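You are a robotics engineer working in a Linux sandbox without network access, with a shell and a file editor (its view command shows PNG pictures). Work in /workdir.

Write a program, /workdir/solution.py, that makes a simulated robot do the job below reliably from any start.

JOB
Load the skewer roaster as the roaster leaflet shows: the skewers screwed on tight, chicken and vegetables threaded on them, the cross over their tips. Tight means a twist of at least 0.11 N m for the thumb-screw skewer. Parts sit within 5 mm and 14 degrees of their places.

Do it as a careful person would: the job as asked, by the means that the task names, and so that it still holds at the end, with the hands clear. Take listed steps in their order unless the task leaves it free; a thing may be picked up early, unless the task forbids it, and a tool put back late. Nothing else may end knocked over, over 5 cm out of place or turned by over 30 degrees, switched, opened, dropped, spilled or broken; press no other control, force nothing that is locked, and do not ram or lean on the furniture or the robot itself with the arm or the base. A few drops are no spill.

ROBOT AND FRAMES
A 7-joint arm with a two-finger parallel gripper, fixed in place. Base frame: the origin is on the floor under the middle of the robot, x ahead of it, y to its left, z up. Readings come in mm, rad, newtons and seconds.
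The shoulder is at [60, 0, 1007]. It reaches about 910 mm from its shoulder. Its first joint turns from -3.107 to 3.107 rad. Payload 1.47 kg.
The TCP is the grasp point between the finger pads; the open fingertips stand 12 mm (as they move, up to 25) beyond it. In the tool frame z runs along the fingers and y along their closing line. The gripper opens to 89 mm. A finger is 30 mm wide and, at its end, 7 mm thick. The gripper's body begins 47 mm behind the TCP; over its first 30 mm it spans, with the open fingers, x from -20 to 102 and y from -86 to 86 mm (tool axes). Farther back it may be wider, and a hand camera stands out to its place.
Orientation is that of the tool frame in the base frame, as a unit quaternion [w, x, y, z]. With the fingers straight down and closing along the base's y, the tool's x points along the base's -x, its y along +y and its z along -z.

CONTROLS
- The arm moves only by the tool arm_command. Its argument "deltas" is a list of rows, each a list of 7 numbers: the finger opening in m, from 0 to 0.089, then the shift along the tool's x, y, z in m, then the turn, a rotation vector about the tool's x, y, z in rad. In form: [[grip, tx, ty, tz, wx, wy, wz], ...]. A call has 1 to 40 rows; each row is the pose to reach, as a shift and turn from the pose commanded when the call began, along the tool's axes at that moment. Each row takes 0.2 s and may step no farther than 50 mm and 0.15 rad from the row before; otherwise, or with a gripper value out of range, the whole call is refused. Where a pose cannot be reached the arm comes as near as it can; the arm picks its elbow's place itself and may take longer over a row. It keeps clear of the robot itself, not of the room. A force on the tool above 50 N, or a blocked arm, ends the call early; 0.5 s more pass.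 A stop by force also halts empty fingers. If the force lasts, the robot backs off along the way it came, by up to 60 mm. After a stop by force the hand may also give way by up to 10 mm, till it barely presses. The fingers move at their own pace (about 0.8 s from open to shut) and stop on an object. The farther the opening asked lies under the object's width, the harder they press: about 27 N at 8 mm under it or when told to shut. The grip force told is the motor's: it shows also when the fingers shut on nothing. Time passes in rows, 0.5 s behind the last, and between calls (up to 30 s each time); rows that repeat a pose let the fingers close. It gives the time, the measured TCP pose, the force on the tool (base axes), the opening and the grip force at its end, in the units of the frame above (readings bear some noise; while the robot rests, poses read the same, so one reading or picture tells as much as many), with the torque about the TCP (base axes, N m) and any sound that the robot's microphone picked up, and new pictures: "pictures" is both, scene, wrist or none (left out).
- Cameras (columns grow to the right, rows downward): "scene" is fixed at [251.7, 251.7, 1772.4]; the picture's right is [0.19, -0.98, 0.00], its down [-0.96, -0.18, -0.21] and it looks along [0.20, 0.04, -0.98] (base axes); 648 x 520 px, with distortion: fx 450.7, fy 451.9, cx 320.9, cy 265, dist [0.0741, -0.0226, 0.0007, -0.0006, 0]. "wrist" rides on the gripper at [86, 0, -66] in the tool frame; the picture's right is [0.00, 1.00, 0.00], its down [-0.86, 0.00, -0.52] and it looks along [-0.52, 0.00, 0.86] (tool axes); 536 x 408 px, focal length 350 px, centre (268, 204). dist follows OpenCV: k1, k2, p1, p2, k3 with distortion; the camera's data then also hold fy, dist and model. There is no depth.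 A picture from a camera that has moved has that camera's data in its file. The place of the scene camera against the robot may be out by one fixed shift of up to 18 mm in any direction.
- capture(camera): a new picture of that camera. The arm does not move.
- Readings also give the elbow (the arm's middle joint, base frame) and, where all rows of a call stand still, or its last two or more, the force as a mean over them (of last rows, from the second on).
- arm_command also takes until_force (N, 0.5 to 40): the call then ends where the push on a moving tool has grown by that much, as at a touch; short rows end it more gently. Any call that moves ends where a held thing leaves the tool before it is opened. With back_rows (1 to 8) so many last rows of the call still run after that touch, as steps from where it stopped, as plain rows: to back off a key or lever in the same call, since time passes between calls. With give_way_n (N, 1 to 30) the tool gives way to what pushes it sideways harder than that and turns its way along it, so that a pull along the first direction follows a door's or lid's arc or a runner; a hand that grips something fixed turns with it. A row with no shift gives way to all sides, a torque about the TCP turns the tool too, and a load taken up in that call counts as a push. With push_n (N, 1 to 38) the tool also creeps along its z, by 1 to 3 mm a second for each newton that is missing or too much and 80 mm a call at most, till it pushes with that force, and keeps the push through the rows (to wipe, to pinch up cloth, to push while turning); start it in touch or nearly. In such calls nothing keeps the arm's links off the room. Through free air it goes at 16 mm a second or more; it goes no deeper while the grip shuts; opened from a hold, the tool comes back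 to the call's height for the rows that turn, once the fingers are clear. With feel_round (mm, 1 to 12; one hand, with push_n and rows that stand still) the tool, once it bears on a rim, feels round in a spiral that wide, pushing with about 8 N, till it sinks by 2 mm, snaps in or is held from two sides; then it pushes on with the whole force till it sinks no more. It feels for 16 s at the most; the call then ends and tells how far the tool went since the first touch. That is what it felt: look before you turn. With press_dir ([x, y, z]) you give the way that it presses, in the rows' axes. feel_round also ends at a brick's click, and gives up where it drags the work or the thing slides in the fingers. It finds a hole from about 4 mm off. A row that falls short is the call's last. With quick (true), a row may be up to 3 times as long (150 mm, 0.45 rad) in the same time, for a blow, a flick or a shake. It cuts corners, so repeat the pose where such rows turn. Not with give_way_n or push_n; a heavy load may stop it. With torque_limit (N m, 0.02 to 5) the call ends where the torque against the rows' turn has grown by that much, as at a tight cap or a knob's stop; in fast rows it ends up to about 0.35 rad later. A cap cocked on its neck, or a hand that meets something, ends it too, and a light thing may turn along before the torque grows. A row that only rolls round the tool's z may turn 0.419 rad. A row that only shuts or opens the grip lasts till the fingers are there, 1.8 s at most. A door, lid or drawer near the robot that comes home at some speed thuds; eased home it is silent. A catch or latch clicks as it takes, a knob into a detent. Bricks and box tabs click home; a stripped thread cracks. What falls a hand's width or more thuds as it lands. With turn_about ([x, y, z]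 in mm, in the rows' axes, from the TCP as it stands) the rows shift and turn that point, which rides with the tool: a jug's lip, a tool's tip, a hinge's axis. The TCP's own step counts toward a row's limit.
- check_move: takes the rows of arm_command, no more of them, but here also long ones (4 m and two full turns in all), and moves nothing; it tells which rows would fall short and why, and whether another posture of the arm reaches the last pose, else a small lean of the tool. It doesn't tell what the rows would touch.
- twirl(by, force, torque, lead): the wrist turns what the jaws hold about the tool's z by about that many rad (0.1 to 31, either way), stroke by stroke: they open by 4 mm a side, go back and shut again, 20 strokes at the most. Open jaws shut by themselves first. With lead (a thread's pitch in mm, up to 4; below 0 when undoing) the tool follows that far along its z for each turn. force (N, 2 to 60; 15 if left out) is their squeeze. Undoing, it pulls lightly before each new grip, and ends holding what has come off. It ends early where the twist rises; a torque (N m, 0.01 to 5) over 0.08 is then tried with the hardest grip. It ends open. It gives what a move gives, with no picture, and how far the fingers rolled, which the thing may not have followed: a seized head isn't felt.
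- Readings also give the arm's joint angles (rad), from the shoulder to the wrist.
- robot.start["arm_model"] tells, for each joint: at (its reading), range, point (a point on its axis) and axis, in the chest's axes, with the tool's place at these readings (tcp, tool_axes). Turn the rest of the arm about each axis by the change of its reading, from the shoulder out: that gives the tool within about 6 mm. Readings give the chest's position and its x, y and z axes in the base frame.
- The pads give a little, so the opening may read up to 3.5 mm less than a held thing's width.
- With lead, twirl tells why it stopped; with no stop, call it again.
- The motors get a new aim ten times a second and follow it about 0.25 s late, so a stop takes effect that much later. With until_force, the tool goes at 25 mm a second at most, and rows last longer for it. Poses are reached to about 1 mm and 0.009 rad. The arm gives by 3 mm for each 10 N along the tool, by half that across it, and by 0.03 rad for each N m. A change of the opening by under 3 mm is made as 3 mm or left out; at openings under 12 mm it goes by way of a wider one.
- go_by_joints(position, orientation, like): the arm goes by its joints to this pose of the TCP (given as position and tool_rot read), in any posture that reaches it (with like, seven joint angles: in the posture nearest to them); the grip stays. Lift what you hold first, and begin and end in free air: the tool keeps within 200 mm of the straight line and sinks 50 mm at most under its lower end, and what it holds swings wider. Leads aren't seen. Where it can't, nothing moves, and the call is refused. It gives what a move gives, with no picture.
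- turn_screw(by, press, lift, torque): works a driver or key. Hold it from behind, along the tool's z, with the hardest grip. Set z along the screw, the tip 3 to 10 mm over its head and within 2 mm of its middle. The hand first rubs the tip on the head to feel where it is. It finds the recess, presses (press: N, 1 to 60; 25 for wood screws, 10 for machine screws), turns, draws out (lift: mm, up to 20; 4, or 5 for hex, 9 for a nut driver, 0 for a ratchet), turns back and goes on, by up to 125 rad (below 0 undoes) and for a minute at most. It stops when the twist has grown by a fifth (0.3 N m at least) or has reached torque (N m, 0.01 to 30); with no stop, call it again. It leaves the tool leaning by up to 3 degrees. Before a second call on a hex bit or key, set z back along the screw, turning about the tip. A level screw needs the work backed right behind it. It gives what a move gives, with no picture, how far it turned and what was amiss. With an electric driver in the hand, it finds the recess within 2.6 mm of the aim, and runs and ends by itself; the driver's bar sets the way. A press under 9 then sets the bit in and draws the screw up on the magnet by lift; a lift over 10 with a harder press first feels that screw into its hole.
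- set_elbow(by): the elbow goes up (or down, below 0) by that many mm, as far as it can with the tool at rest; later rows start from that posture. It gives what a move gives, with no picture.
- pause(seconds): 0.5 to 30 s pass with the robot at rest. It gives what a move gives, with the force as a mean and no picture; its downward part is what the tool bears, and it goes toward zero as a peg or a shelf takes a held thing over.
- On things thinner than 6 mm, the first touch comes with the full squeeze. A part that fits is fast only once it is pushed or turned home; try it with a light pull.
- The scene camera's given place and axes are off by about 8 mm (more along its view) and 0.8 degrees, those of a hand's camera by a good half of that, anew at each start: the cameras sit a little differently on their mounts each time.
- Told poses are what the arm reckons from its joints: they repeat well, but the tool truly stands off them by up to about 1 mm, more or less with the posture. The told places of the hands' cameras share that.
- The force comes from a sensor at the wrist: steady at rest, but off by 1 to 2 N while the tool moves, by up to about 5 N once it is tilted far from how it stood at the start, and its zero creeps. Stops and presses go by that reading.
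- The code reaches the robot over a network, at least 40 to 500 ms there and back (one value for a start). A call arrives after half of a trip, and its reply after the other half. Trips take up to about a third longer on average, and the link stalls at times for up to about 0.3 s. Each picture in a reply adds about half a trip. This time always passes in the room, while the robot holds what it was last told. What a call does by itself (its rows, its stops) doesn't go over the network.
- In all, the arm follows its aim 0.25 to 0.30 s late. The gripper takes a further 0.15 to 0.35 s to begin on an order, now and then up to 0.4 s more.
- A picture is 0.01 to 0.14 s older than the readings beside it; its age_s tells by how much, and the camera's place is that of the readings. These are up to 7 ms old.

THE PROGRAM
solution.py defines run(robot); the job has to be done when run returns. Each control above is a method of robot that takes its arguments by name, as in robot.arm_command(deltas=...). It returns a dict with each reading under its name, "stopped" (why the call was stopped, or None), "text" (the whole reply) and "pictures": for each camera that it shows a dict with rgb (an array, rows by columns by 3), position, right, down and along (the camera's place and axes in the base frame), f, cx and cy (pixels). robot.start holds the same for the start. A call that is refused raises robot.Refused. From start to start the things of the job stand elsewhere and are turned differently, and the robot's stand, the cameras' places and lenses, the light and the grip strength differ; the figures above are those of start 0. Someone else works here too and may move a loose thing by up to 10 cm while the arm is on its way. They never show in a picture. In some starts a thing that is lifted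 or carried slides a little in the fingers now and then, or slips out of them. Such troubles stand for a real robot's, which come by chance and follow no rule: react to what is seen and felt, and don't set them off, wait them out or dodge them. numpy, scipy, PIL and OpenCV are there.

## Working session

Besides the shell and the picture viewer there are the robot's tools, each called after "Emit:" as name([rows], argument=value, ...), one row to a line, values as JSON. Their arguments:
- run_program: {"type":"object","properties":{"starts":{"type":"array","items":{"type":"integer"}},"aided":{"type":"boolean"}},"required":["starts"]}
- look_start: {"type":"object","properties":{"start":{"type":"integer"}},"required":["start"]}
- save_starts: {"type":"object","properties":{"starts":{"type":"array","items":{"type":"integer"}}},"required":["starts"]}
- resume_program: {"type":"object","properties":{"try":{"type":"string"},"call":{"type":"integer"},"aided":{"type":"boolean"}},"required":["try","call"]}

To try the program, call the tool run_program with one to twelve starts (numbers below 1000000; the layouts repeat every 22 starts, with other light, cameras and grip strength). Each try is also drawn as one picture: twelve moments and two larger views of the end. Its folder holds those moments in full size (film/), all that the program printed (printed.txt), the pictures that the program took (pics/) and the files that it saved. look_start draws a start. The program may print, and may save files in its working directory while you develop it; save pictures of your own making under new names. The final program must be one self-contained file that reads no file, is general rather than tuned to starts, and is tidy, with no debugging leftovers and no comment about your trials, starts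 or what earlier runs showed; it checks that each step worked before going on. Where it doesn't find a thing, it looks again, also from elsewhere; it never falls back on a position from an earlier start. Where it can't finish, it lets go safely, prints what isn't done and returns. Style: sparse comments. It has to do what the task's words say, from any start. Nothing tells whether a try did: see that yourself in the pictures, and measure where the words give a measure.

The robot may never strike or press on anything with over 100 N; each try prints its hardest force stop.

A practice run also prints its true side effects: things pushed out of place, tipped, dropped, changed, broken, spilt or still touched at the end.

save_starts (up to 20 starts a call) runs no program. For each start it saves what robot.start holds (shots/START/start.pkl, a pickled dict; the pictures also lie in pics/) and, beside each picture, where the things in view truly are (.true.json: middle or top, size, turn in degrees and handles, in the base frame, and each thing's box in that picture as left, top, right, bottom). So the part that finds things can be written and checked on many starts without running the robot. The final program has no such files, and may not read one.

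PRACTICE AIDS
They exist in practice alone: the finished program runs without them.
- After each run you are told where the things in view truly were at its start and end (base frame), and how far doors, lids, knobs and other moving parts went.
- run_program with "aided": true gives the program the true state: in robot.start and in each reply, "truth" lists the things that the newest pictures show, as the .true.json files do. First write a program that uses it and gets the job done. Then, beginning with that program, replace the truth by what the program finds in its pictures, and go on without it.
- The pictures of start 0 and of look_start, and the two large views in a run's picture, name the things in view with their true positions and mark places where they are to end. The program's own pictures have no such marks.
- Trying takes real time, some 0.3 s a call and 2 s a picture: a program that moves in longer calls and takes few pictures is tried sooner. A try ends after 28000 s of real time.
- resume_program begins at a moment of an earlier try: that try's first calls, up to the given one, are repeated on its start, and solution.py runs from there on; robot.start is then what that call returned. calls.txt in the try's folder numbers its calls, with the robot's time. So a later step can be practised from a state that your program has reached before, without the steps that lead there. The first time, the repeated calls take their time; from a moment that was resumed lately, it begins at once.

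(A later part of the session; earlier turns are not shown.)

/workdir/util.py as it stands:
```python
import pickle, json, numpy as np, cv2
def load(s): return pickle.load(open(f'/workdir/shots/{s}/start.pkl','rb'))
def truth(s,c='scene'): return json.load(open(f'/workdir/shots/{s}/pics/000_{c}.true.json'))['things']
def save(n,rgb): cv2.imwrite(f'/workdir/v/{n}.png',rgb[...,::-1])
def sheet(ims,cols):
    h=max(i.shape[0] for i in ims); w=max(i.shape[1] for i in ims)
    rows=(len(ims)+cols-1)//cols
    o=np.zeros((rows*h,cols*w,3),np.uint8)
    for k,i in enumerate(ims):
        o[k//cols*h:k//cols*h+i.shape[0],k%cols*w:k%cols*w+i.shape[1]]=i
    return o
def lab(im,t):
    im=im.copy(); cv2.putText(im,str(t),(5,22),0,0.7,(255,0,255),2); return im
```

View /workdir/v/a.png

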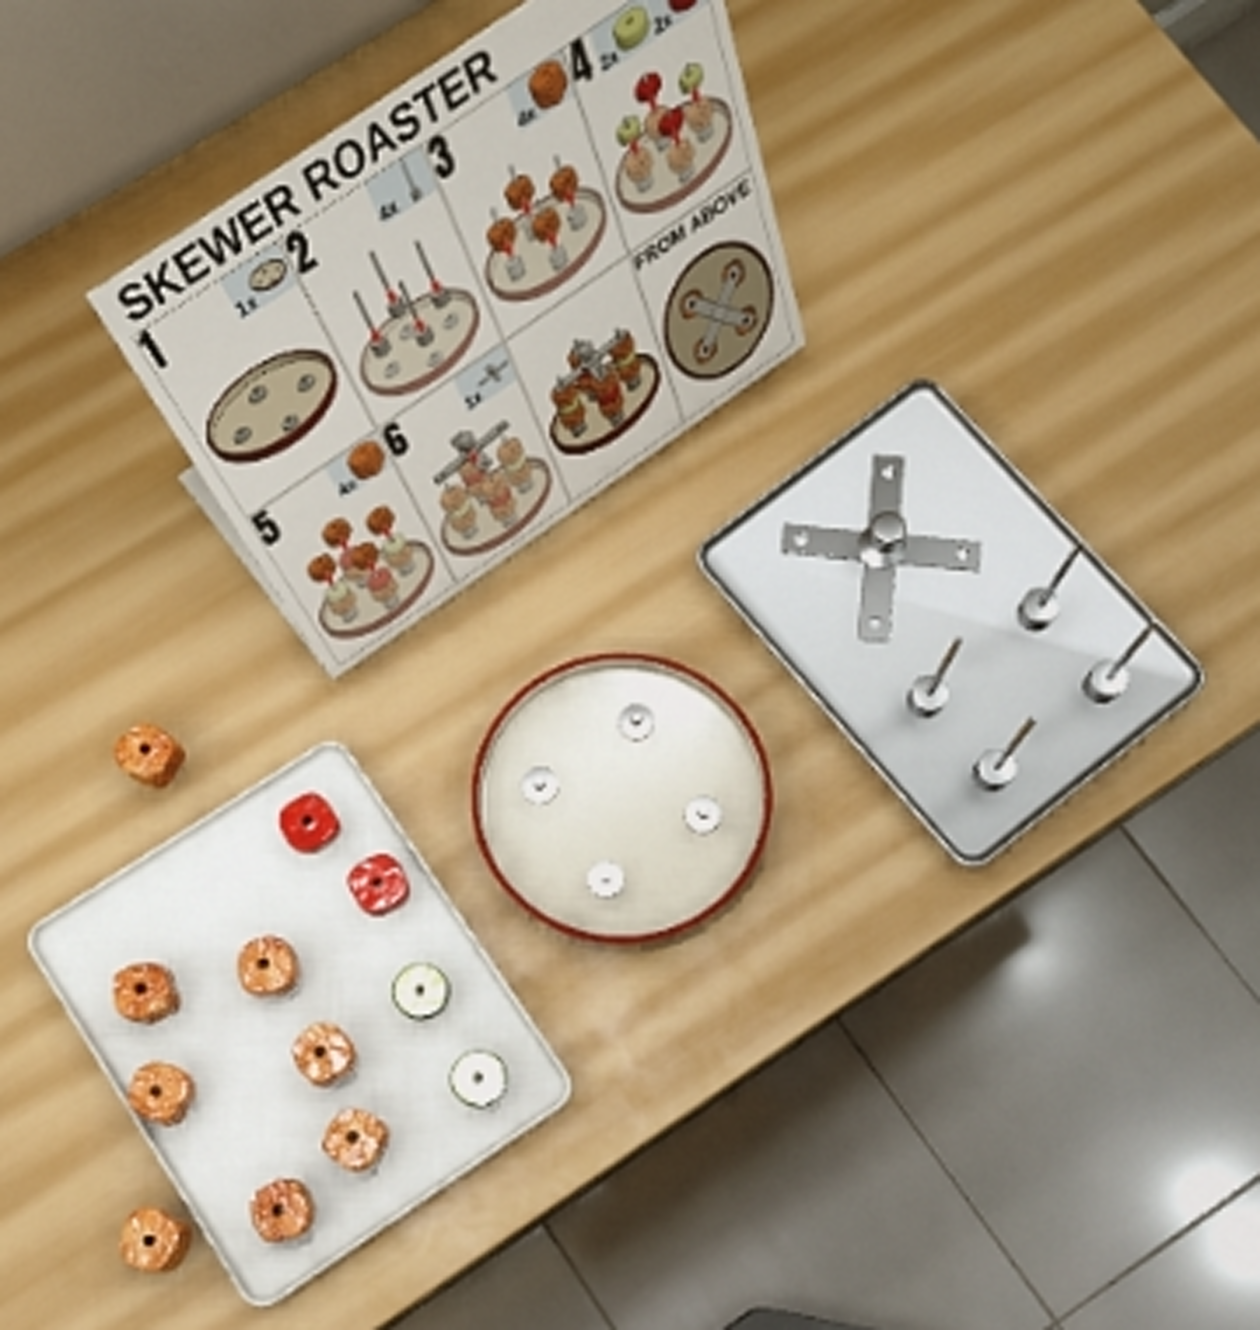

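View /workdir/v/s0.png

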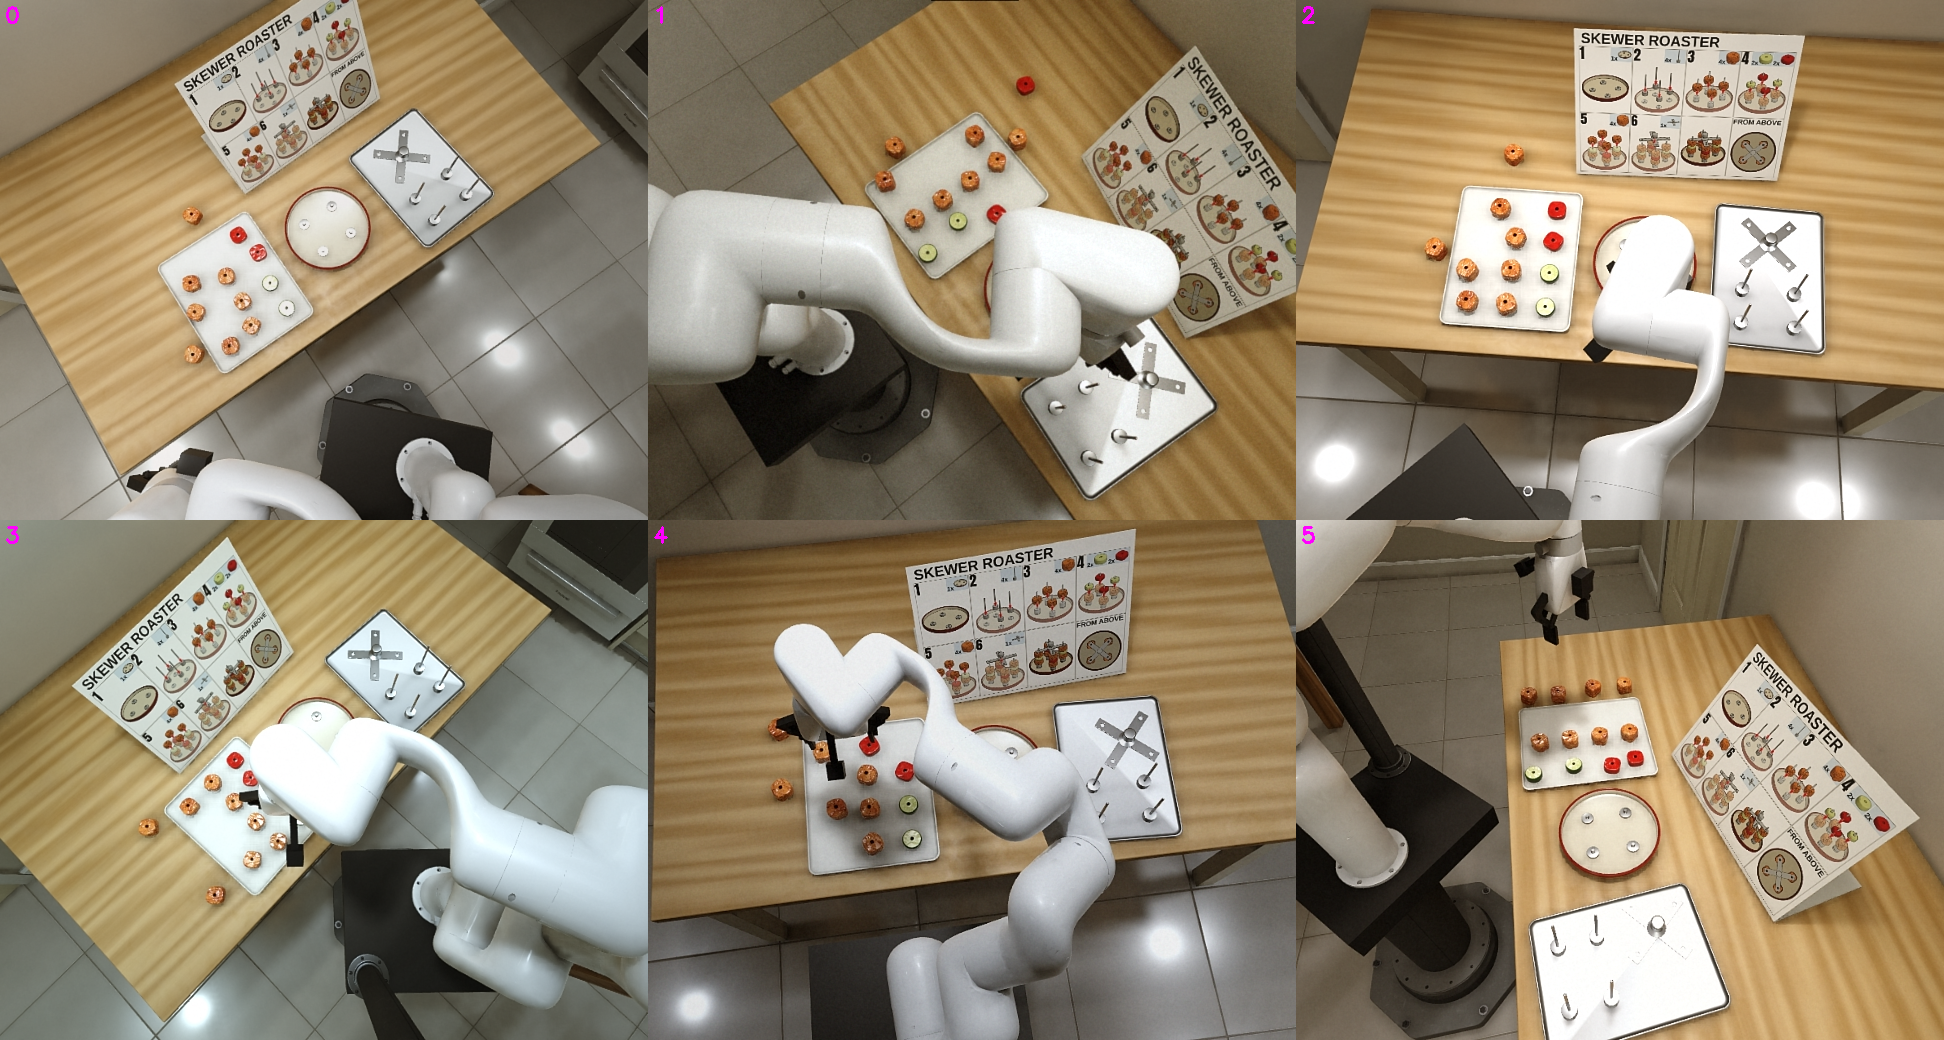

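View /workdir/v/s1.png

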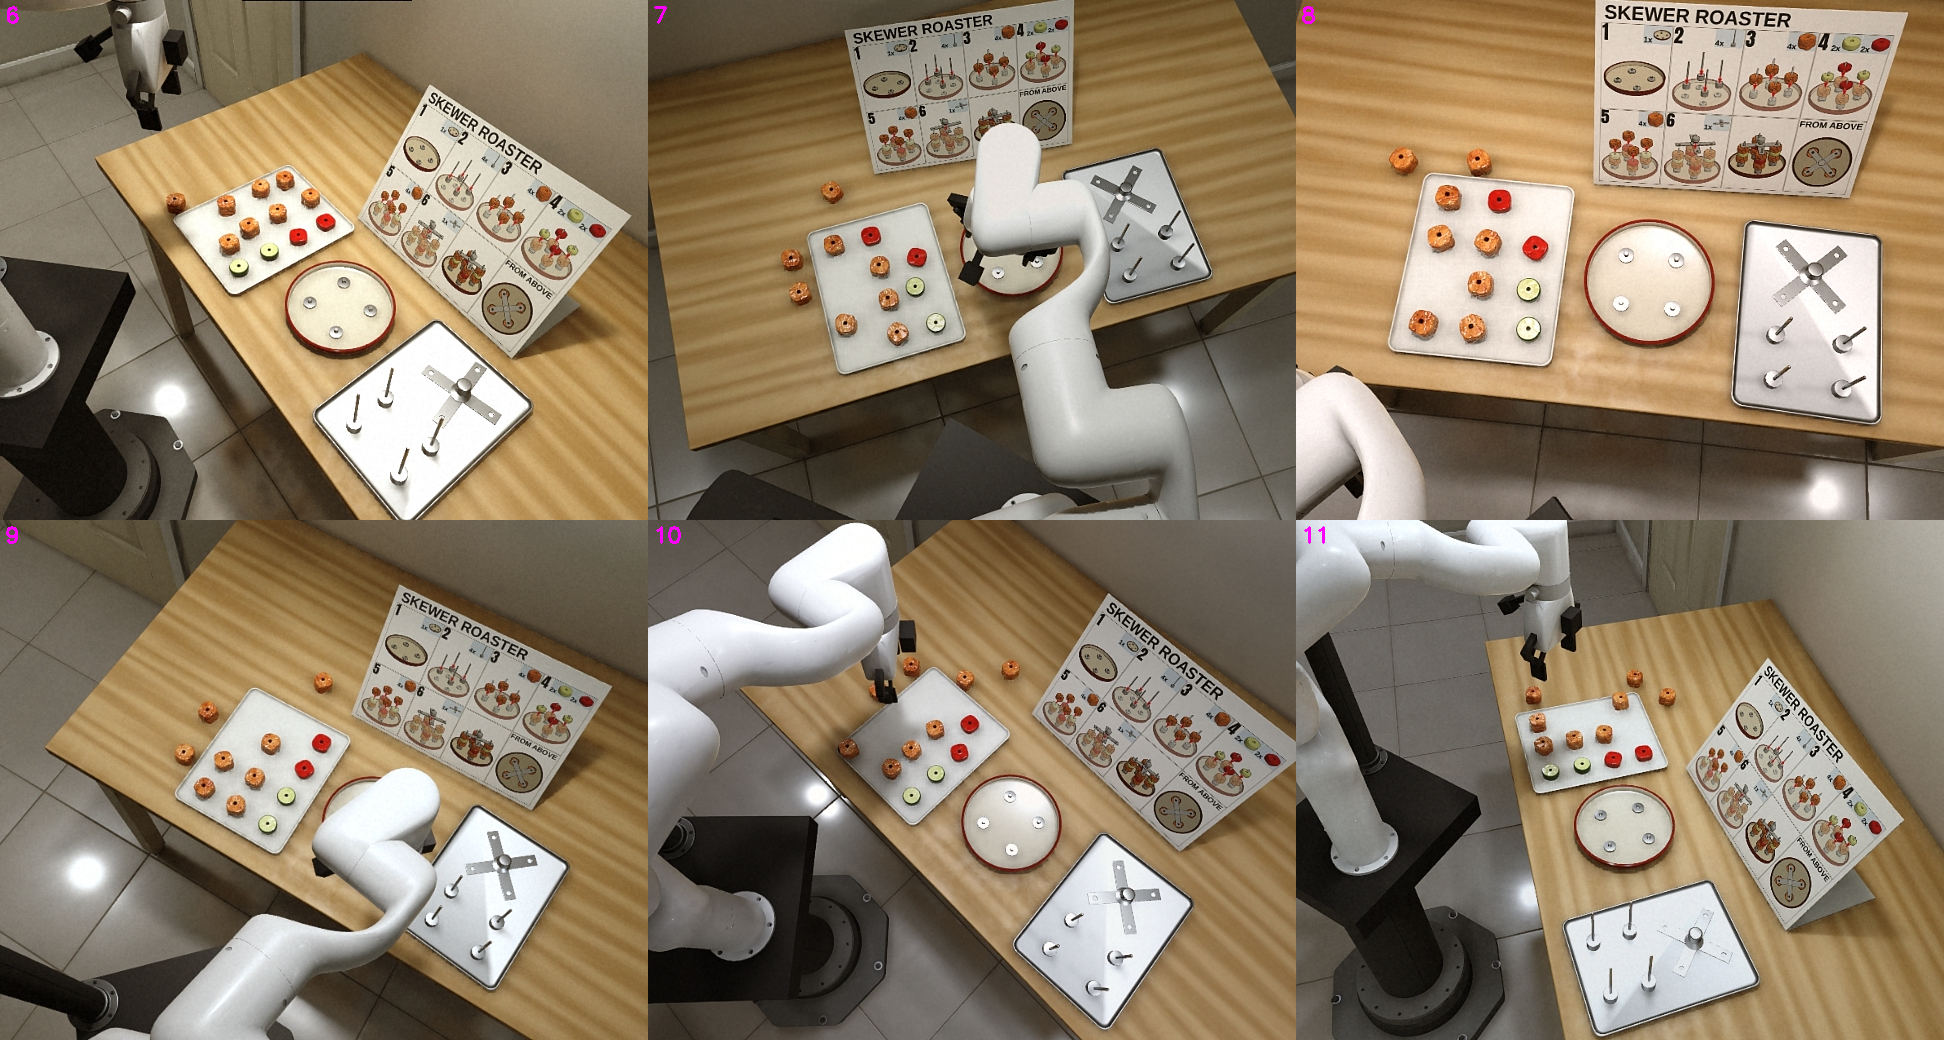

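View /workdir/v/s2.png

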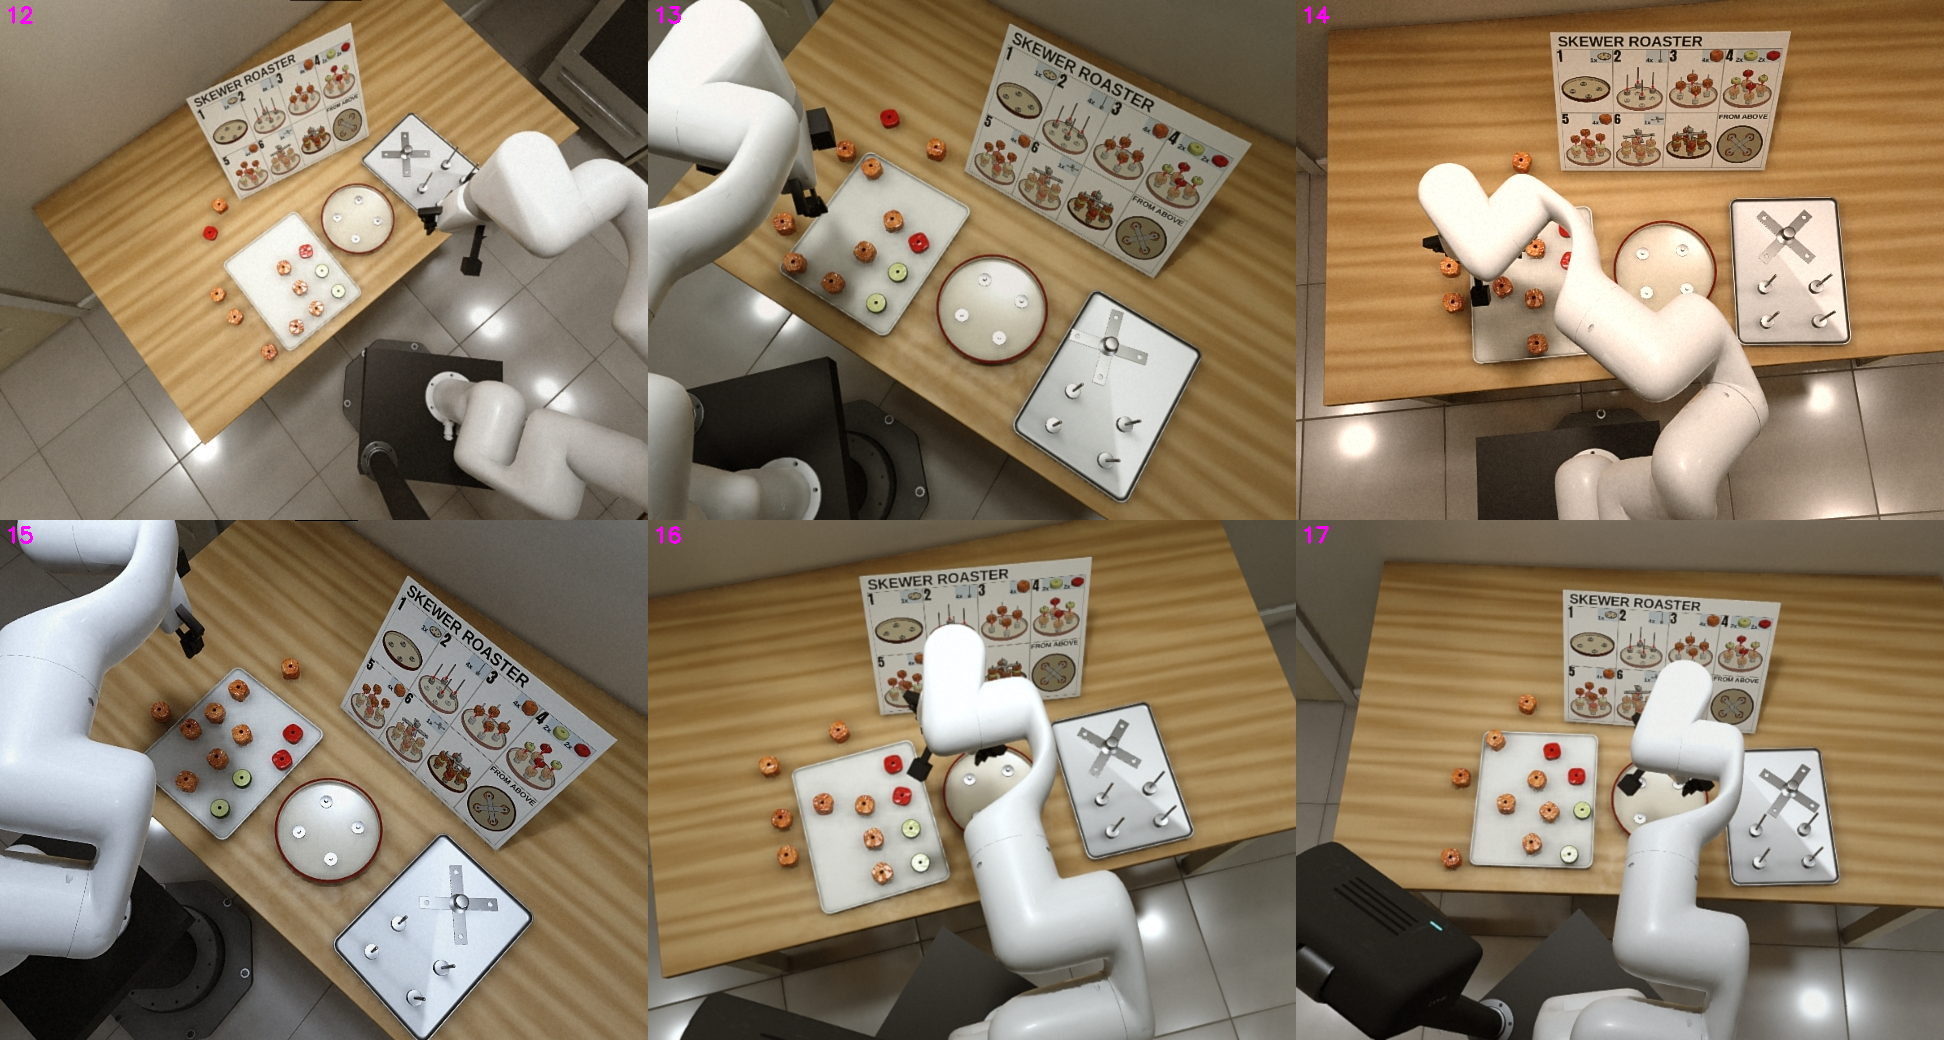

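View /workdir/v/s3.png

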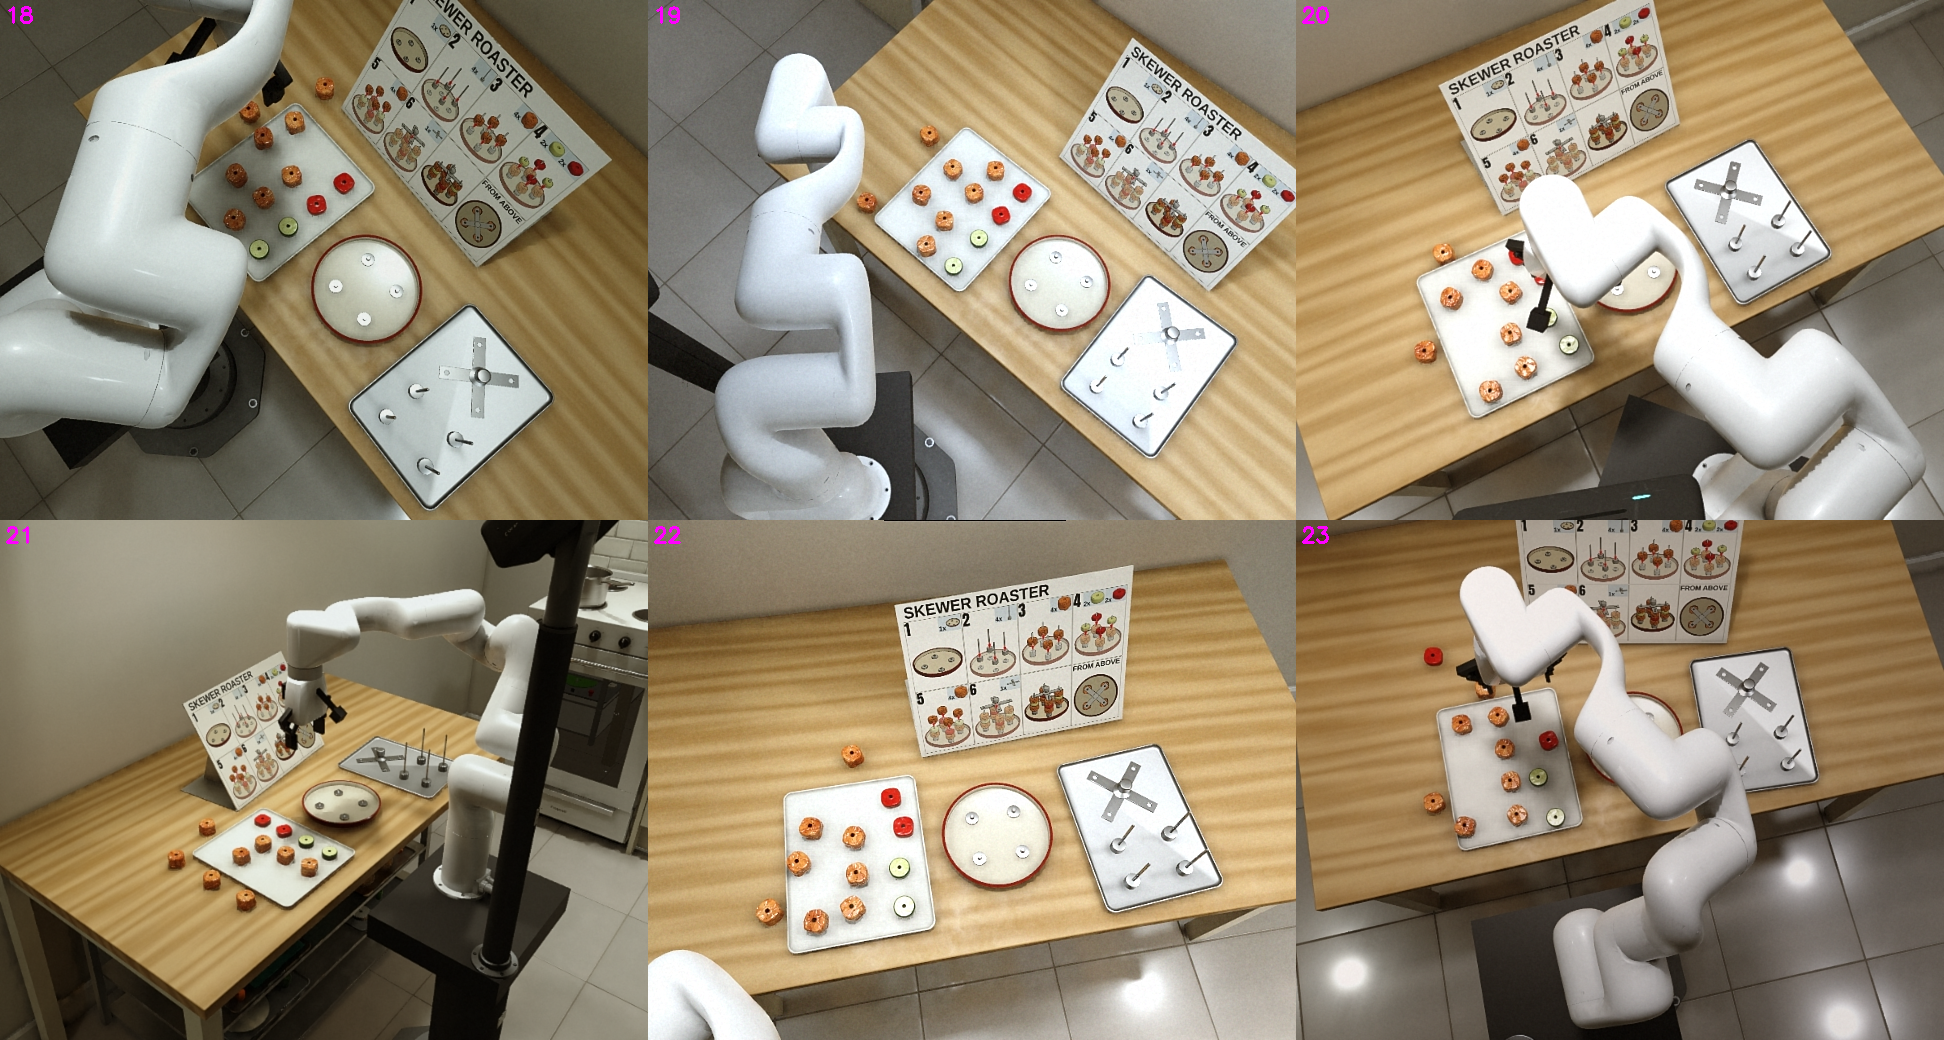

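```bash
cd /workdir; python3 -c "
from util import *
import collections
for s in range(40):
    st=load(s); T={}
    for c in ('scene','wrist'):
        for t in truth(s,c): T[(t['name'],tuple(t['centre']))]=t
    cnt=collections.Counter(k[0].split()[-2][:5] if 'chunk' in k[0] else k[0][:5] for k in T)
    P=np.array([k[1] for k in T]); r=np.hypot(P[:,0]-60,P[:,1])
    print(s,st['position'],np.round(st['tool_rot'],2),st['chest position'],dict(cnt),'r',r.min().round(),r.max().round(),'z',min(t['foot_top_z'][0] for t in T.values()),'cam',st['pictures']['scene']['position'], st['pictures']['wrist']['f'])
"
```

```text
0 [47.1, 385.1, 1082.4] [0. 0. 1. 0.] [-0.1, -0.1, 1007.0] {'chick': 8, 'peppe': 2, 'courg': 2, 'top c': 1, 'thumb': 3} r 454.0 771.0 z 740.0 cam [ 251.7  251.7 1772.4] 349.6
1 [374.2, -272.8, 1082.5] [ 0.  0.  1. -0.] [0.0, 0.1, 1007.0] {'chick': 8, 'peppe': 2, 'courg': 2, 'top c': 1, 'thumb': 3} r 264.0 687.0 z 740.0 cam [ 199.9 -277.3 1784.4] 349.6
2 [458.4, 65.6, 1070.6] [0. 0. 1. 0.] [0.0, -0.0, 1006.9] {'chick': 8, 'peppe': 2, 'courg': 2, 'top c': 1, 'thumb': 3} r 452.0 786.0 z 740.0 cam [ 222.5 -131.5 2027.7] 349.6
3 [219.6, 300.5, 1030.5] [0. 0. 1. 0.] [0.1, 0.0, 1007.0] {'chick': 8, 'peppe': 2, 'courg': 2, 'top c': 1, 'thumb': 3} r 360.0 678.0 z 740.0 cam [  77.   279.1 1758.6] 349.6
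4 [453.9, 88.6, 1008.8] [-0.  0.  1.  0.] [-0.0, 0.0, 1007.1] {'chick': 8, 'peppe': 2, 'courg': 2, 'top c': 1, 'thumb': 3} r 275.0 631.0 z 740.0 cam [ 1.0000e-01 -5.8000e+01  2.0564e+03] 349.6
5 [151.8, 510.2, 1012.3] [0. 0. 1. 0.] [-0.0, -0.0, 1006.9] {'chick': 8, 'peppe': 2, 'courg': 2, 'top c': 1, 'thumb': 3} r 347.0 687.0 z 740.0 cam [ 685.3 -109.4 1573.3] 349.6
6 [260.0, 324.6, 1058.4] [0. 0. 1. 0.] [-0.0, -0.2, 1006.9] {'chick': 8, 'peppe': 2, 'courg': 2, 'top c': 1, 'thumb': 3} r 402.0 739.0 z 740.0 cam [ 608.8 -382.9 1576.8] 349.6
7 [392.1, 245.8, 1064.9] [0. 0. 1. 0.] [-0.1, 0.0, 1006.9] {'chick': 8, 'peppe': 2, 'courg': 2, 'top c': 1, 'thumb': 3} r 405.0 750.0 z 740.0 cam [  22.1   93.5 2036.5] 349.6
8 [43.8, 397.9, 1010.6] [0. 0. 1. 0.] [0.0, -0.2, 1007.1] {'chick': 8, 'peppe': 2, 'courg': 2, 'top c': 1, 'thumb': 3} r 478.0 821.0 z 740.0 cam [ 233.1  159.8 1774.6] 349.6
9 [415.8, 202.6, 1059.4] [0. 0. 1. 0.] [-0.1, 0.1, 1007.0] {'chick': 8, 'peppe': 2, 'courg': 2, 'top c': 1, 'thumb': 3} r 472.0 816.0 z 740.0 cam [ 234.9  -65.1 2041.9] 349.6
10 [355.3, 395.0, 994.1] [0. 0. 1. 0.] [0.1, 0.3, 1007.0] {'chick': 8, 'peppe': 2, 'courg': 2, 'top c': 1, 'thumb': 3} r 400.0 769.0 z 740.0 cam [ 489.3  -99.1 1755.9] 349.6
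11 [267.2, 382.9, 1038.2] [0. 0. 1. 0.] [-0.1, 0.1, 1006.9] {'chick': 8, 'peppe': 2, 'courg': 2, 'top c': 1, 'thumb': 3} r 400.0 750.0 z 740.0 cam [ 844.9 -404.2 1839.7] 349.6
12 [387.6, 101.9, 1087.0] [0. 0. 1. 0.] [-0.1, -0.1, 1007.0] {'chick': 8, 'peppe': 2, 'courg': 2, 'top c': 1, 'thumb': 3} r 387.0 791.0 z 740.0 cam [ 126.7  336.8 1804.6] 349.6
13 [250.8, 382.8, 1084.9] [0. 0. 1. 0.] [-0.1, -0.1, 1007.1] {'chick': 8, 'peppe': 2, 'courg': 2, 'top c': 1, 'thumb': 3} r 355.0 737.0 z 740.0 cam [ 381.4  -15.  1769. ] 349.6
14 [444.0, 131.1, 1014.1] [0. 0. 1. 0.] [0.2, -0.1, 1006.9] {'chick': 8, 'peppe': 2, 'courg': 2, 'top c': 1, 'thumb': 3} r 280.0 650.0 z 740.0 cam [ 113.9  -58.  2084.3] 349.6
15 [460.1, 96.2, 1074.5] [0. 0. 1. 0.] [-0.1, -0.1, 1006.9] {'chick': 8, 'peppe': 2, 'courg': 2, 'top c': 1, 'thumb': 3} r 285.0 654.0 z 740.0 cam [ 235.1 -396.2 1723.1] 349.6
16 [379.2, 323.9, 1079.2] [0. 0. 1. 0.] [-0.1, 0.1, 1006.9] {'chick': 8, 'peppe': 2, 'courg': 2, 'top c': 1, 'thumb': 3} r 363.0 699.0 z 740.0 cam [  35.4  107.3 2059.8] 349.6
17 [390.7, 227.0, 1068.6] [-0.  0.  1.  0.] [0.0, 0.3, 1007.0] {'chick': 8, 'peppe': 2, 'courg': 2, 'top c': 1, 'thumb': 3} r 347.0 707.0 z 740.0 cam [  26.5  -42.1 2116.1] 349.6
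18 [457.4, 71.7, 1079.7] [0. 0. 1. 0.] [0.1, 0.2, 1007.0] {'chick': 8, 'peppe': 2, 'courg': 2, 'top c': 1, 'thumb': 3} r 285.0 639.0 z 740.0 cam [ 236.  -333.7 1716.9] 349.6
19 [71.0, 516.6, 1015.5] [-0.  0.  1.  0.] [-0.2, 0.0, 1006.8] {'chick': 8, 'peppe': 2, 'courg': 2, 'top c': 1, 'thumb': 3} r 467.0 746.0 z 740.0 cam [ 272.4  -51.6 2093.9] 349.6
20 [252.9, 352.3, 1051.0] [0. 0. 1. 0.] [0.0, 0.1, 1006.9] {'chick': 8, 'peppe': 2, 'courg': 2, 'top c': 1, 'thumb': 3} r 382.0 688.0 z 740.0 cam [ -25.8  189.5 2041.8] 349.6
21 [459.0, 59.7, 998.5] [0. 0. 1. 0.] [0.2, 0.1, 1006.9] {'chick': 8, 'peppe': 2, 'courg': 2, 'top c': 1, 'thumb': 3} r 305.0 645.0 z 740.0 cam [-432.1 1124.4 1731.5] 349.6
22 [66.7, 419.7, 1011.6] [0. 0. 1. 0.] [0.1, -0.0, 1007.1] {'chick': 8, 'peppe': 2, 'courg': 2, 'top c': 1, 'thumb': 3} r 454.0 771.0 z 740.0 cam [ 202.2  129.2 1728.5] 349.6
23 [504.7, 21.7, 1038.8] [ 0. -0.  1. -0.] [0.1, -0.2, 1007.0] {'chick': 8, 'peppe': 2, 'courg': 2, 'top c': 1, 'thumb': 3} r 264.0 687.0 z 740.0 cam [  33.   -33.5 2114.2] 349.6
24 [451.8, 258.1, 987.6] [0. 0. 1. 0.] [0.0, 0.2, 1007.0] {'chick': 8, 'peppe': 2, 'courg': 2, 'top c': 1, 'thumb': 3} r 452.0 786.0 z 740.0 cam [ 883.6 -955.4 1931.6] 349.6
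25 [461.2, 37.4, 980.8] [0. 0. 1. 0.] [0.2, 0.1, 1007.0] {'chick': 8, 'peppe': 2, 'courg': 2, 'top c': 1, 'thumb': 3} r 360.0 678.0 z 740.0 cam [  35.9  318.  1742.7] 349.6
26 [343.9, 111.6, 1059.2] [0. 0. 1. 0.] [-0.3, -0.2, 1006.9] {'chick': 8, 'peppe': 2, 'courg': 2, 'top c': 1, 'thumb': 3} r 275.0 631.0 z 740.0 cam [ -30.4 -649.3 1910.4] 349.6
27 [360.6, 151.7, 1023.8] [-0. -0.  1. -0.] [-0.1, 0.0, 1006.9] {'chick': 8, 'peppe': 2, 'courg': 2, 'top c': 1, 'thumb': 3} r 347.0 687.0 z 740.0 cam [ 176.9  -18.7 2069. ] 349.6
28 [455.1, 84.5, 979.4] [0. 0. 1. 0.] [-0.1, 0.0, 1007.2] {'chick': 8, 'peppe': 2, 'courg': 2, 'top c': 1, 'thumb': 3} r 402.0 739.0 z 740.0 cam [ 420.    16.7 1780.3] 349.6
29 [30.0, 489.6, 1074.0] [ 0.  0.  1. -0.] [-0.1, 0.1, 1007.0] {'chick': 8, 'peppe': 2, 'courg': 2, 'top c': 1, 'thumb': 3} r 405.0 750.0 z 740.0 cam [ 210.3   83.  1747.7] 349.6
30 [464.3, 263.4, 999.3] [0. 0. 1. 0.] [-0.0, -0.1, 1007.0] {'chick': 8, 'peppe': 2, 'courg': 2, 'top c': 1, 'thumb': 3} r 478.0 821.0 z 740.0 cam [ 313.2  164.9 1784.8] 349.6
31 [158.5, 457.1, 992.2] [0. 0. 1. 0.] [0.2, 0.0, 1007.1] {'chick': 8, 'peppe': 2, 'courg': 2, 'top c': 1, 'thumb': 3} r 472.0 816.0 z 740.0 cam [ 445.9   69.7 1727.6] 349.6
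32 [207.9, 414.7, 1029.3] [0. 0. 1. 0.] [-0.1, 0.1, 1007.0] {'chick': 8, 'peppe': 2, 'courg': 2, 'top c': 1, 'thumb': 3} r 400.0 769.0 z 740.0 cam [ 222.4 -130.9 2078.6] 349.6
33 [452.0, 100.6, 1031.2] [0. 0. 1. 0.] [0.1, 0.1, 1007.0] {'chick': 8, 'peppe': 2, 'courg': 2, 'top c': 1, 'thumb': 3} r 400.0 750.0 z 740.0 cam [ 400.7   48.9 1777.5] 349.6
34 [395.9, 358.6, 1052.7] [ 0. -0.  1.  0.] [0.0, -0.1, 1007.1] {'chick': 8, 'peppe': 2, 'courg': 2, 'top c': 1, 'thumb': 3} r 387.0 791.0 z 740.0 cam [ 200.9  244.2 1825.9] 349.6
35 [372.4, 274.7, 1077.8] [0. 0. 1. 0.] [0.1, 0.1, 1007.0] {'chick': 8, 'peppe': 2, 'courg': 2, 'top c': 1, 'thumb': 3} r 355.0 737.0 z 740.0 cam [  50.6   66.6 2099.1] 349.6
36 [442.0, -138.4, 1029.9] [ 0. -0.  1.  0.] [0.0, 0.1, 1007.1] {'chick': 8, 'peppe': 2, 'courg': 2, 'top c': 1, 'thumb': 3} r 280.0 650.0 z 740.0 cam [ 174.1  522.1 1443.8] 349.6
37 [440.2, -285.8, 1019.8] [0. 0. 1. 0.] [-0.0, 0.1, 1007.0] {'chick': 8, 'peppe': 2, 'courg': 2, 'top c': 1, 'thumb': 3} r 285.0 654.0 z 740.0 cam [-137.1 -650.6 1334.2] 349.6
38 [236.0, 344.3, 978.9] [ 0. -0.  1. -0.] [0.1, -0.0, 1006.8] {'chick': 8, 'peppe': 2, 'courg': 2, 'top c': 1, 'thumb': 3} r 363.0 699.0 z 740.0 cam [ 121.9  304.4 1737.6] 349.6
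39 [258.0, 282.5, 1046.7] [0. 0. 1. 0.] [0.1, 0.0, 1007.0] {'chick': 8, 'peppe': 2, 'courg': 2, 'top c': 1, 'thumb': 3} r 347.0 707.0 z 740.0 cam [ 152.5  183.4 1819.4] 349.6
```

```bash
cd /workdir; cat > base0.py <<'E'
import numpy as np, cv2, pickle
from scipy.spatial.transform import Rotation as Rot

def down(yaw, tilt=0.0):
    c, s = np.cos(yaw), np.sin(yaw)
    R = np.array([[c, s, 0], [s, -c, 0], [0, 0, -1.0]])
    return R @ Rot.from_rotvec([0, tilt, 0]).as_matrix()

class Arm:
    def __init__(self, robot):
        self.robot = robot; self.r = robot.start; self.grip = 0.089; self.log=[]
    @property
    def p(self): return np.array(self.r['position'], float)
    @property
    def R(self):
        w, x, y, z = self.r['tool_rot']; return Rot.from_quat([x, y, z, w]).as_matrix()
    def cmd(self, rows, **kw):
        self.r = self.robot.arm_command(deltas=[list(map(float, r)) for r in rows], **kw)
        if self.r['stopped']: print('STOP', self.r['stopped'])
        return self.r
    def move(self, p, R=None, step=40, turn=0.14, hold=1, **kw):
        R = self.R if R is None else R
        d = self.R.T @ (np.array(p, float) - self.p); w = Rot.from_matrix(self.R.T @ R).as_rotvec()
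        n = max(1, int(np.ceil(max(np.linalg.norm(d) / step, np.linalg.norm(w) / turn))))
        rows = [[self.grip, *(d * k / n / 1000), *(w * k / n)] for k in range(1, n + 1)]
        return self.cmd(rows + [rows[-1]] * hold, **kw)
    def show(self, tag=''):
        r=self.r; print(tag, 't',r['time'],'p',r['position'],'q',r['tool_rot'],'F',r['force'],'T',r['torque'],'w',r['gripper_width'],'gf',r['grip_force'],'j',r['joint angles'])
E
cat base0.py > solution.py; cat >> solution.py <<'E'
def run(robot):
    a = Arm(robot)
    for t in robot.start['truth']: print(t)
    def look(target, yaw, dist, tilt=0.0):
        R = down(yaw, tilt)
        p = np.array(target) - R @ (np.array([86,0,-66]) + dist*np.array([-0.516,0,0.856]))
        a.move(p, R, pictures='wrist'); a.show(); a.log.append(a.r)
    a.move([400,300,1050], down(np.radians(130)))
    y=np.radians(130)
    look([520,270,750], y, 300)
    print(a.r['text']); print(a.r['truth'])
    look([520,270,750], y, 190)
    look([520,270,750], y, 200,0.5)
    look([670,50,790], y, 330)
    print(a.r['truth'])
    look([608,58,810], y, 220, -0.3)
    look([758,157,760], y, 230, 0)
    a.move([520,270,1000], down(np.radians(130)))
    look([400,450,760], y, 190, 0)
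    a.move([450,270,1000], down(np.radians(180)))
    a.move([480,270,950], down(np.radians(200),-0.4), pictures='both');a.show(); a.log.append(a.r)
    pickle.dump(a.log, open('log.pkl','wb'))
E
python3 -c "
from util import *
for s in range(0,40,3): print(s,load(s)['position'],load(s)['joint angles'])
"
```

```text
0 [47.1, 385.1, 1082.4] [1.569, -0.318, 0.03, 2.032, 0.009, 1.424, -1.545]
3 [219.6, 300.5, 1030.5] [1.08, -0.473, 0.002, 2.307, 0.0, 1.307, -2.059]
6 [260.0, 324.6, 1058.4] [1.019, -0.333, 0.0, 2.114, 0.0, 1.36, -2.122]
9 [415.8, 202.6, 1059.4] [1.094, -0.274, -0.501, 2.023, -0.134, 1.363, -2.505]
12 [387.6, 101.9, 1087.0] [1.262, -0.642, -0.672, 2.114, -0.382, 1.557, -2.442]
15 [460.1, 96.2, 1074.5] [1.585, -0.576, -1.023, 1.946, -0.483, 1.527, -2.475]
18 [457.4, 71.7, 1079.7] [1.587, -0.668, -1.011, 1.948, -0.553, 1.588, -2.461]
21 [459.0, 59.7, 998.5] [1.59, -0.768, -1.115, 2.154, -0.682, 1.429, -2.412]
24 [451.8, 258.1, 987.6] [0.574, -0.014, 0.009, 1.998, 0.002, 1.157, -2.56]
27 [360.6, 151.7, 1023.8] [1.129, -0.572, -0.525, 2.323, -0.284, 1.339, -2.398]
30 [464.3, 263.4, 999.3] [0.482, 0.024, 0.098, 1.92, -0.003, 1.199, -2.562]
33 [452.0, 100.6, 1031.2] [1.658, -0.707, -1.065, 2.077, -0.607, 1.478, -2.358]
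36 [442.0, -138.4, 1029.9] [-1.792, -0.74, 1.079, 2.07, 0.639, 1.497, 2.236]
39 [258.0, 282.5, 1046.7] [0.958, -0.457, 0.002, 2.251, 0.0, 1.347, -2.182]
```

Emit:
run_program(starts=[0], aided=true)

```text
start 0: the program ran to its end; ended at 22 s after 11 calls; force stops 0; side effects: none; picture: runs/003_start0/film.png
truly, at the start (base frame, mm): spiced chicken chunk middle [354.0, 585.0, 758.0], turned -64.0 degrees; spiced chicken chunk middle [513.0, 624.0, 754.0], turned -115.0 degrees; red pepper chunk middle [486.0, 508.0, 752.0], turned -45.0 degrees; spiced chicken chunk middle [199.0, 541.0, 754.0], turned 166.0 degrees; spiced chicken chunk middle [384.0, 511.0, 758.0], turned 20.0 degrees; courgette round middle [387.0, 409.0, 752.0], turned -25.0 degrees; spiced chicken chunk middle [291.0, 559.0, 758.0], turned 75.0 degrees; spiced chicken chunk middle [334.0, 462.0, 758.0], turned 45.0 degrees; courgette round middle [338.0, 359.0, 752.0], turned -5.0 degrees; spiced chicken chunk middle [232.0, 465.0, 758.0], turned 30.0 degrees; spiced chicken chunk middle [285.0, 429.0, 758.0], turned -19.0 degrees; red pepper chunk middle [453.0, 452.0, 752.0], turned 130.0 degrees; top cross middle [758.0, 157.0, 761.0], turned -41.0 degrees; thumb-screw skewer middle [608.0, 58.0, 800.0], turned -41.0 degrees; thumb-screw skewer middle [684.0, -7.0, 800.0], turned -41.0 degrees; thumb-screw skewer middle [652.0, 109.0, 800.0], turned -41.0 degrees
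truly, at the end (base frame, mm): spiced chicken chunk middle [354.0, 585.0, 758.0], turned -64.0 degrees; spiced chicken chunk middle [513.0, 624.0, 754.0], turned -115.0 degrees; red pepper chunk middle [486.0, 508.0, 752.0], turned -45.0 degrees; spiced chicken chunk middle [199.0, 541.0, 754.0], turned 166.0 degrees; spiced chicken chunk middle [384.0, 511.0, 758.0], turned 20.0 degrees; courgette round middle [387.0, 409.0, 752.0], turned -25.0 degrees; spiced chicken chunk middle [291.0, 559.0, 758.0], turned 75.0 degrees; spiced chicken chunk middle [334.0, 462.0, 758.0], turned 45.0 degrees; courgette round middle [338.0, 359.0, 752.0], turned -5.0 degrees; spiced chicken chunk middle [232.0, 465.0, 758.0], turned 30.0 degrees; spiced chicken chunk middle [285.0, 429.0, 758.0], turned -19.0 degrees; red pepper chunk middle [453.0, 452.0, 752.0], turned 130.0 degrees; top cross middle [758.0, 157.0, 761.0], turned -41.0 degrees; thumb-screw skewer middle [608.0, 58.0, 800.0], turned -41.0 degrees; thumb-screw skewer middle [684.0, -7.0, 800.0], turned -41.0 degrees; thumb-screw skewer middle [652.0, 109.0, 800.0], turned -41.0 degrees
 166.0, 'tilt': 0, 'foot_top_z': [740.0, 768.0]}, {'name': 'spiced chicken chunk', 'centre': [384.0, 511.0, 758.0], 'size': [38.0, 38.0, 28.0], 'yaw': 20.0, 'tilt': 0, 'foot_top_z': [744.0, 772.0]}, {'name': 'courgette round', 'centre': [387.0, 409.0, 752.0], 'size': [38.0, 38.0, 16.0], 'yaw': -25.0, 'tilt': 0, 'foot_top_z': [744.0, 760.0]}, {'name': 'spiced chicken chunk', 'centre': [291.0, 559.0, 758.0], 'size': [38.0, 38.0, 28.0], 'yaw': 75.0, 'tilt': 0, 'foot_top_z': [744.0, 772.0]}, {'name': 'spiced chicken chunk', 'centre': [334.0, 462.0, 758.0], 'size': [38.0, 38.0, 28.0], 'yaw': 45.0, 'tilt': 0, 'foot_top_z': [744.0, 772.0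]}, {'name': 'courgette round', 'centre': [338.0, 359.0, 752.0], 'size': [38.0, 38.0, 16.0], 'yaw': -5.0, 'tilt': 0, 'foot_top_z': [744.0, 760.0]}, {'name': 'spiced chicken chunk', 'centre': [232.0, 465.0, 758.0], 'size': [38.0, 38.0, 28.0], 'yaw': 30.0, 'tilt': 0, 'foot_top_z': [744.0, 772.0]}, {'name': 'spiced chicken chunk', 'centre': [285.0, 429.0, 758.0], 'size': [38.0, 38.0, 28.0], 'yaw': -19.0, 'tilt': 0, 'foot_top_z': [744.0, 772.0]}, {'name': 'red pepper chunk', 'centre': [453.0, 452.0, 752.0], 'size': [38.0, 38.0, 16.0], 'yaw': 130.0, 'tilt': 0, 'foot_top_z': [744.0, 760.0]}, {'name': 'top cross', 'centre': [758.0, 157.0, 761.0], 'size': [114.0, 114.0, 34.0], 'yaw': -41.0, 'tilt': 0, 'foot_top_z': [744.0, 778.0]}, {'name': 'thumb-screw skewer', 'centre': [608.0, 58.0, 800.0], 'size': [26.0, 26.0, 112.0], 'yaw': -41.0, 'tilt': 0, 'foot_top_z': [744.0, 856.0]}, {'name': 'thumb-screw skewer', 'centre': [684.0, -7.0, 800.0], 'size': [26.0, 26.0, 112.0], 'yaw': -41.0, 'tilt': 0, 'foot_top_z': [744.0, 856.0]}, {'name': 'thumb-screw skewer', 'centre': [652.0, 109.0, 800.0], 'size': [26.0, 26.0, 112.0], 'yaw': -41.0, 'tilt': 0, 'foot_top_z': [744.0, 856.0]}]
 t 11.2 p [567.6, 106.2, 918.0] q [0.14, 0.417, 0.896, -0.064] F [0.1, -0.1, 0.0] T [0.02, 0.01, 0.0] w 88.7 gf 0.1 j [0.827, 0.155, -0.545, 2.077, -0.276, 0.824, -1.801]
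 t 13.3 p [737.8, 181.7, 890.9] q [-0.001, 0.423, 0.906, 0.001] F [0.0, 0.0, 0.2] T [0.0, 0.01, 0.0] w 88.7 gf 0.0 j [0.387, 1.025, -0.326, 0.73, 0.283, 1.419, -2.101]
 t 17.8 p [392.5, 458.7, 855.9] q [-0.002, 0.423, 0.906, 0.0] F [0.0, -0.2, -0.2] T [0.04, 0.01, -0.01] w 88.7 gf 0.1 j [1.14, 0.447, -0.225, 1.787, 0.127, 0.922, -1.41]
 t 21.6 p [480.5, 270.5, 949.5] q [0.192, -0.171, 0.966, 0.032] F [0.3, 0.3, 0.2] T [-0.03, 0.07, -0.01] w 88.7 gf 0.1 j [0.852, -0.106, -0.255, 2.346, -0.244, 0.529, -2.71]
```

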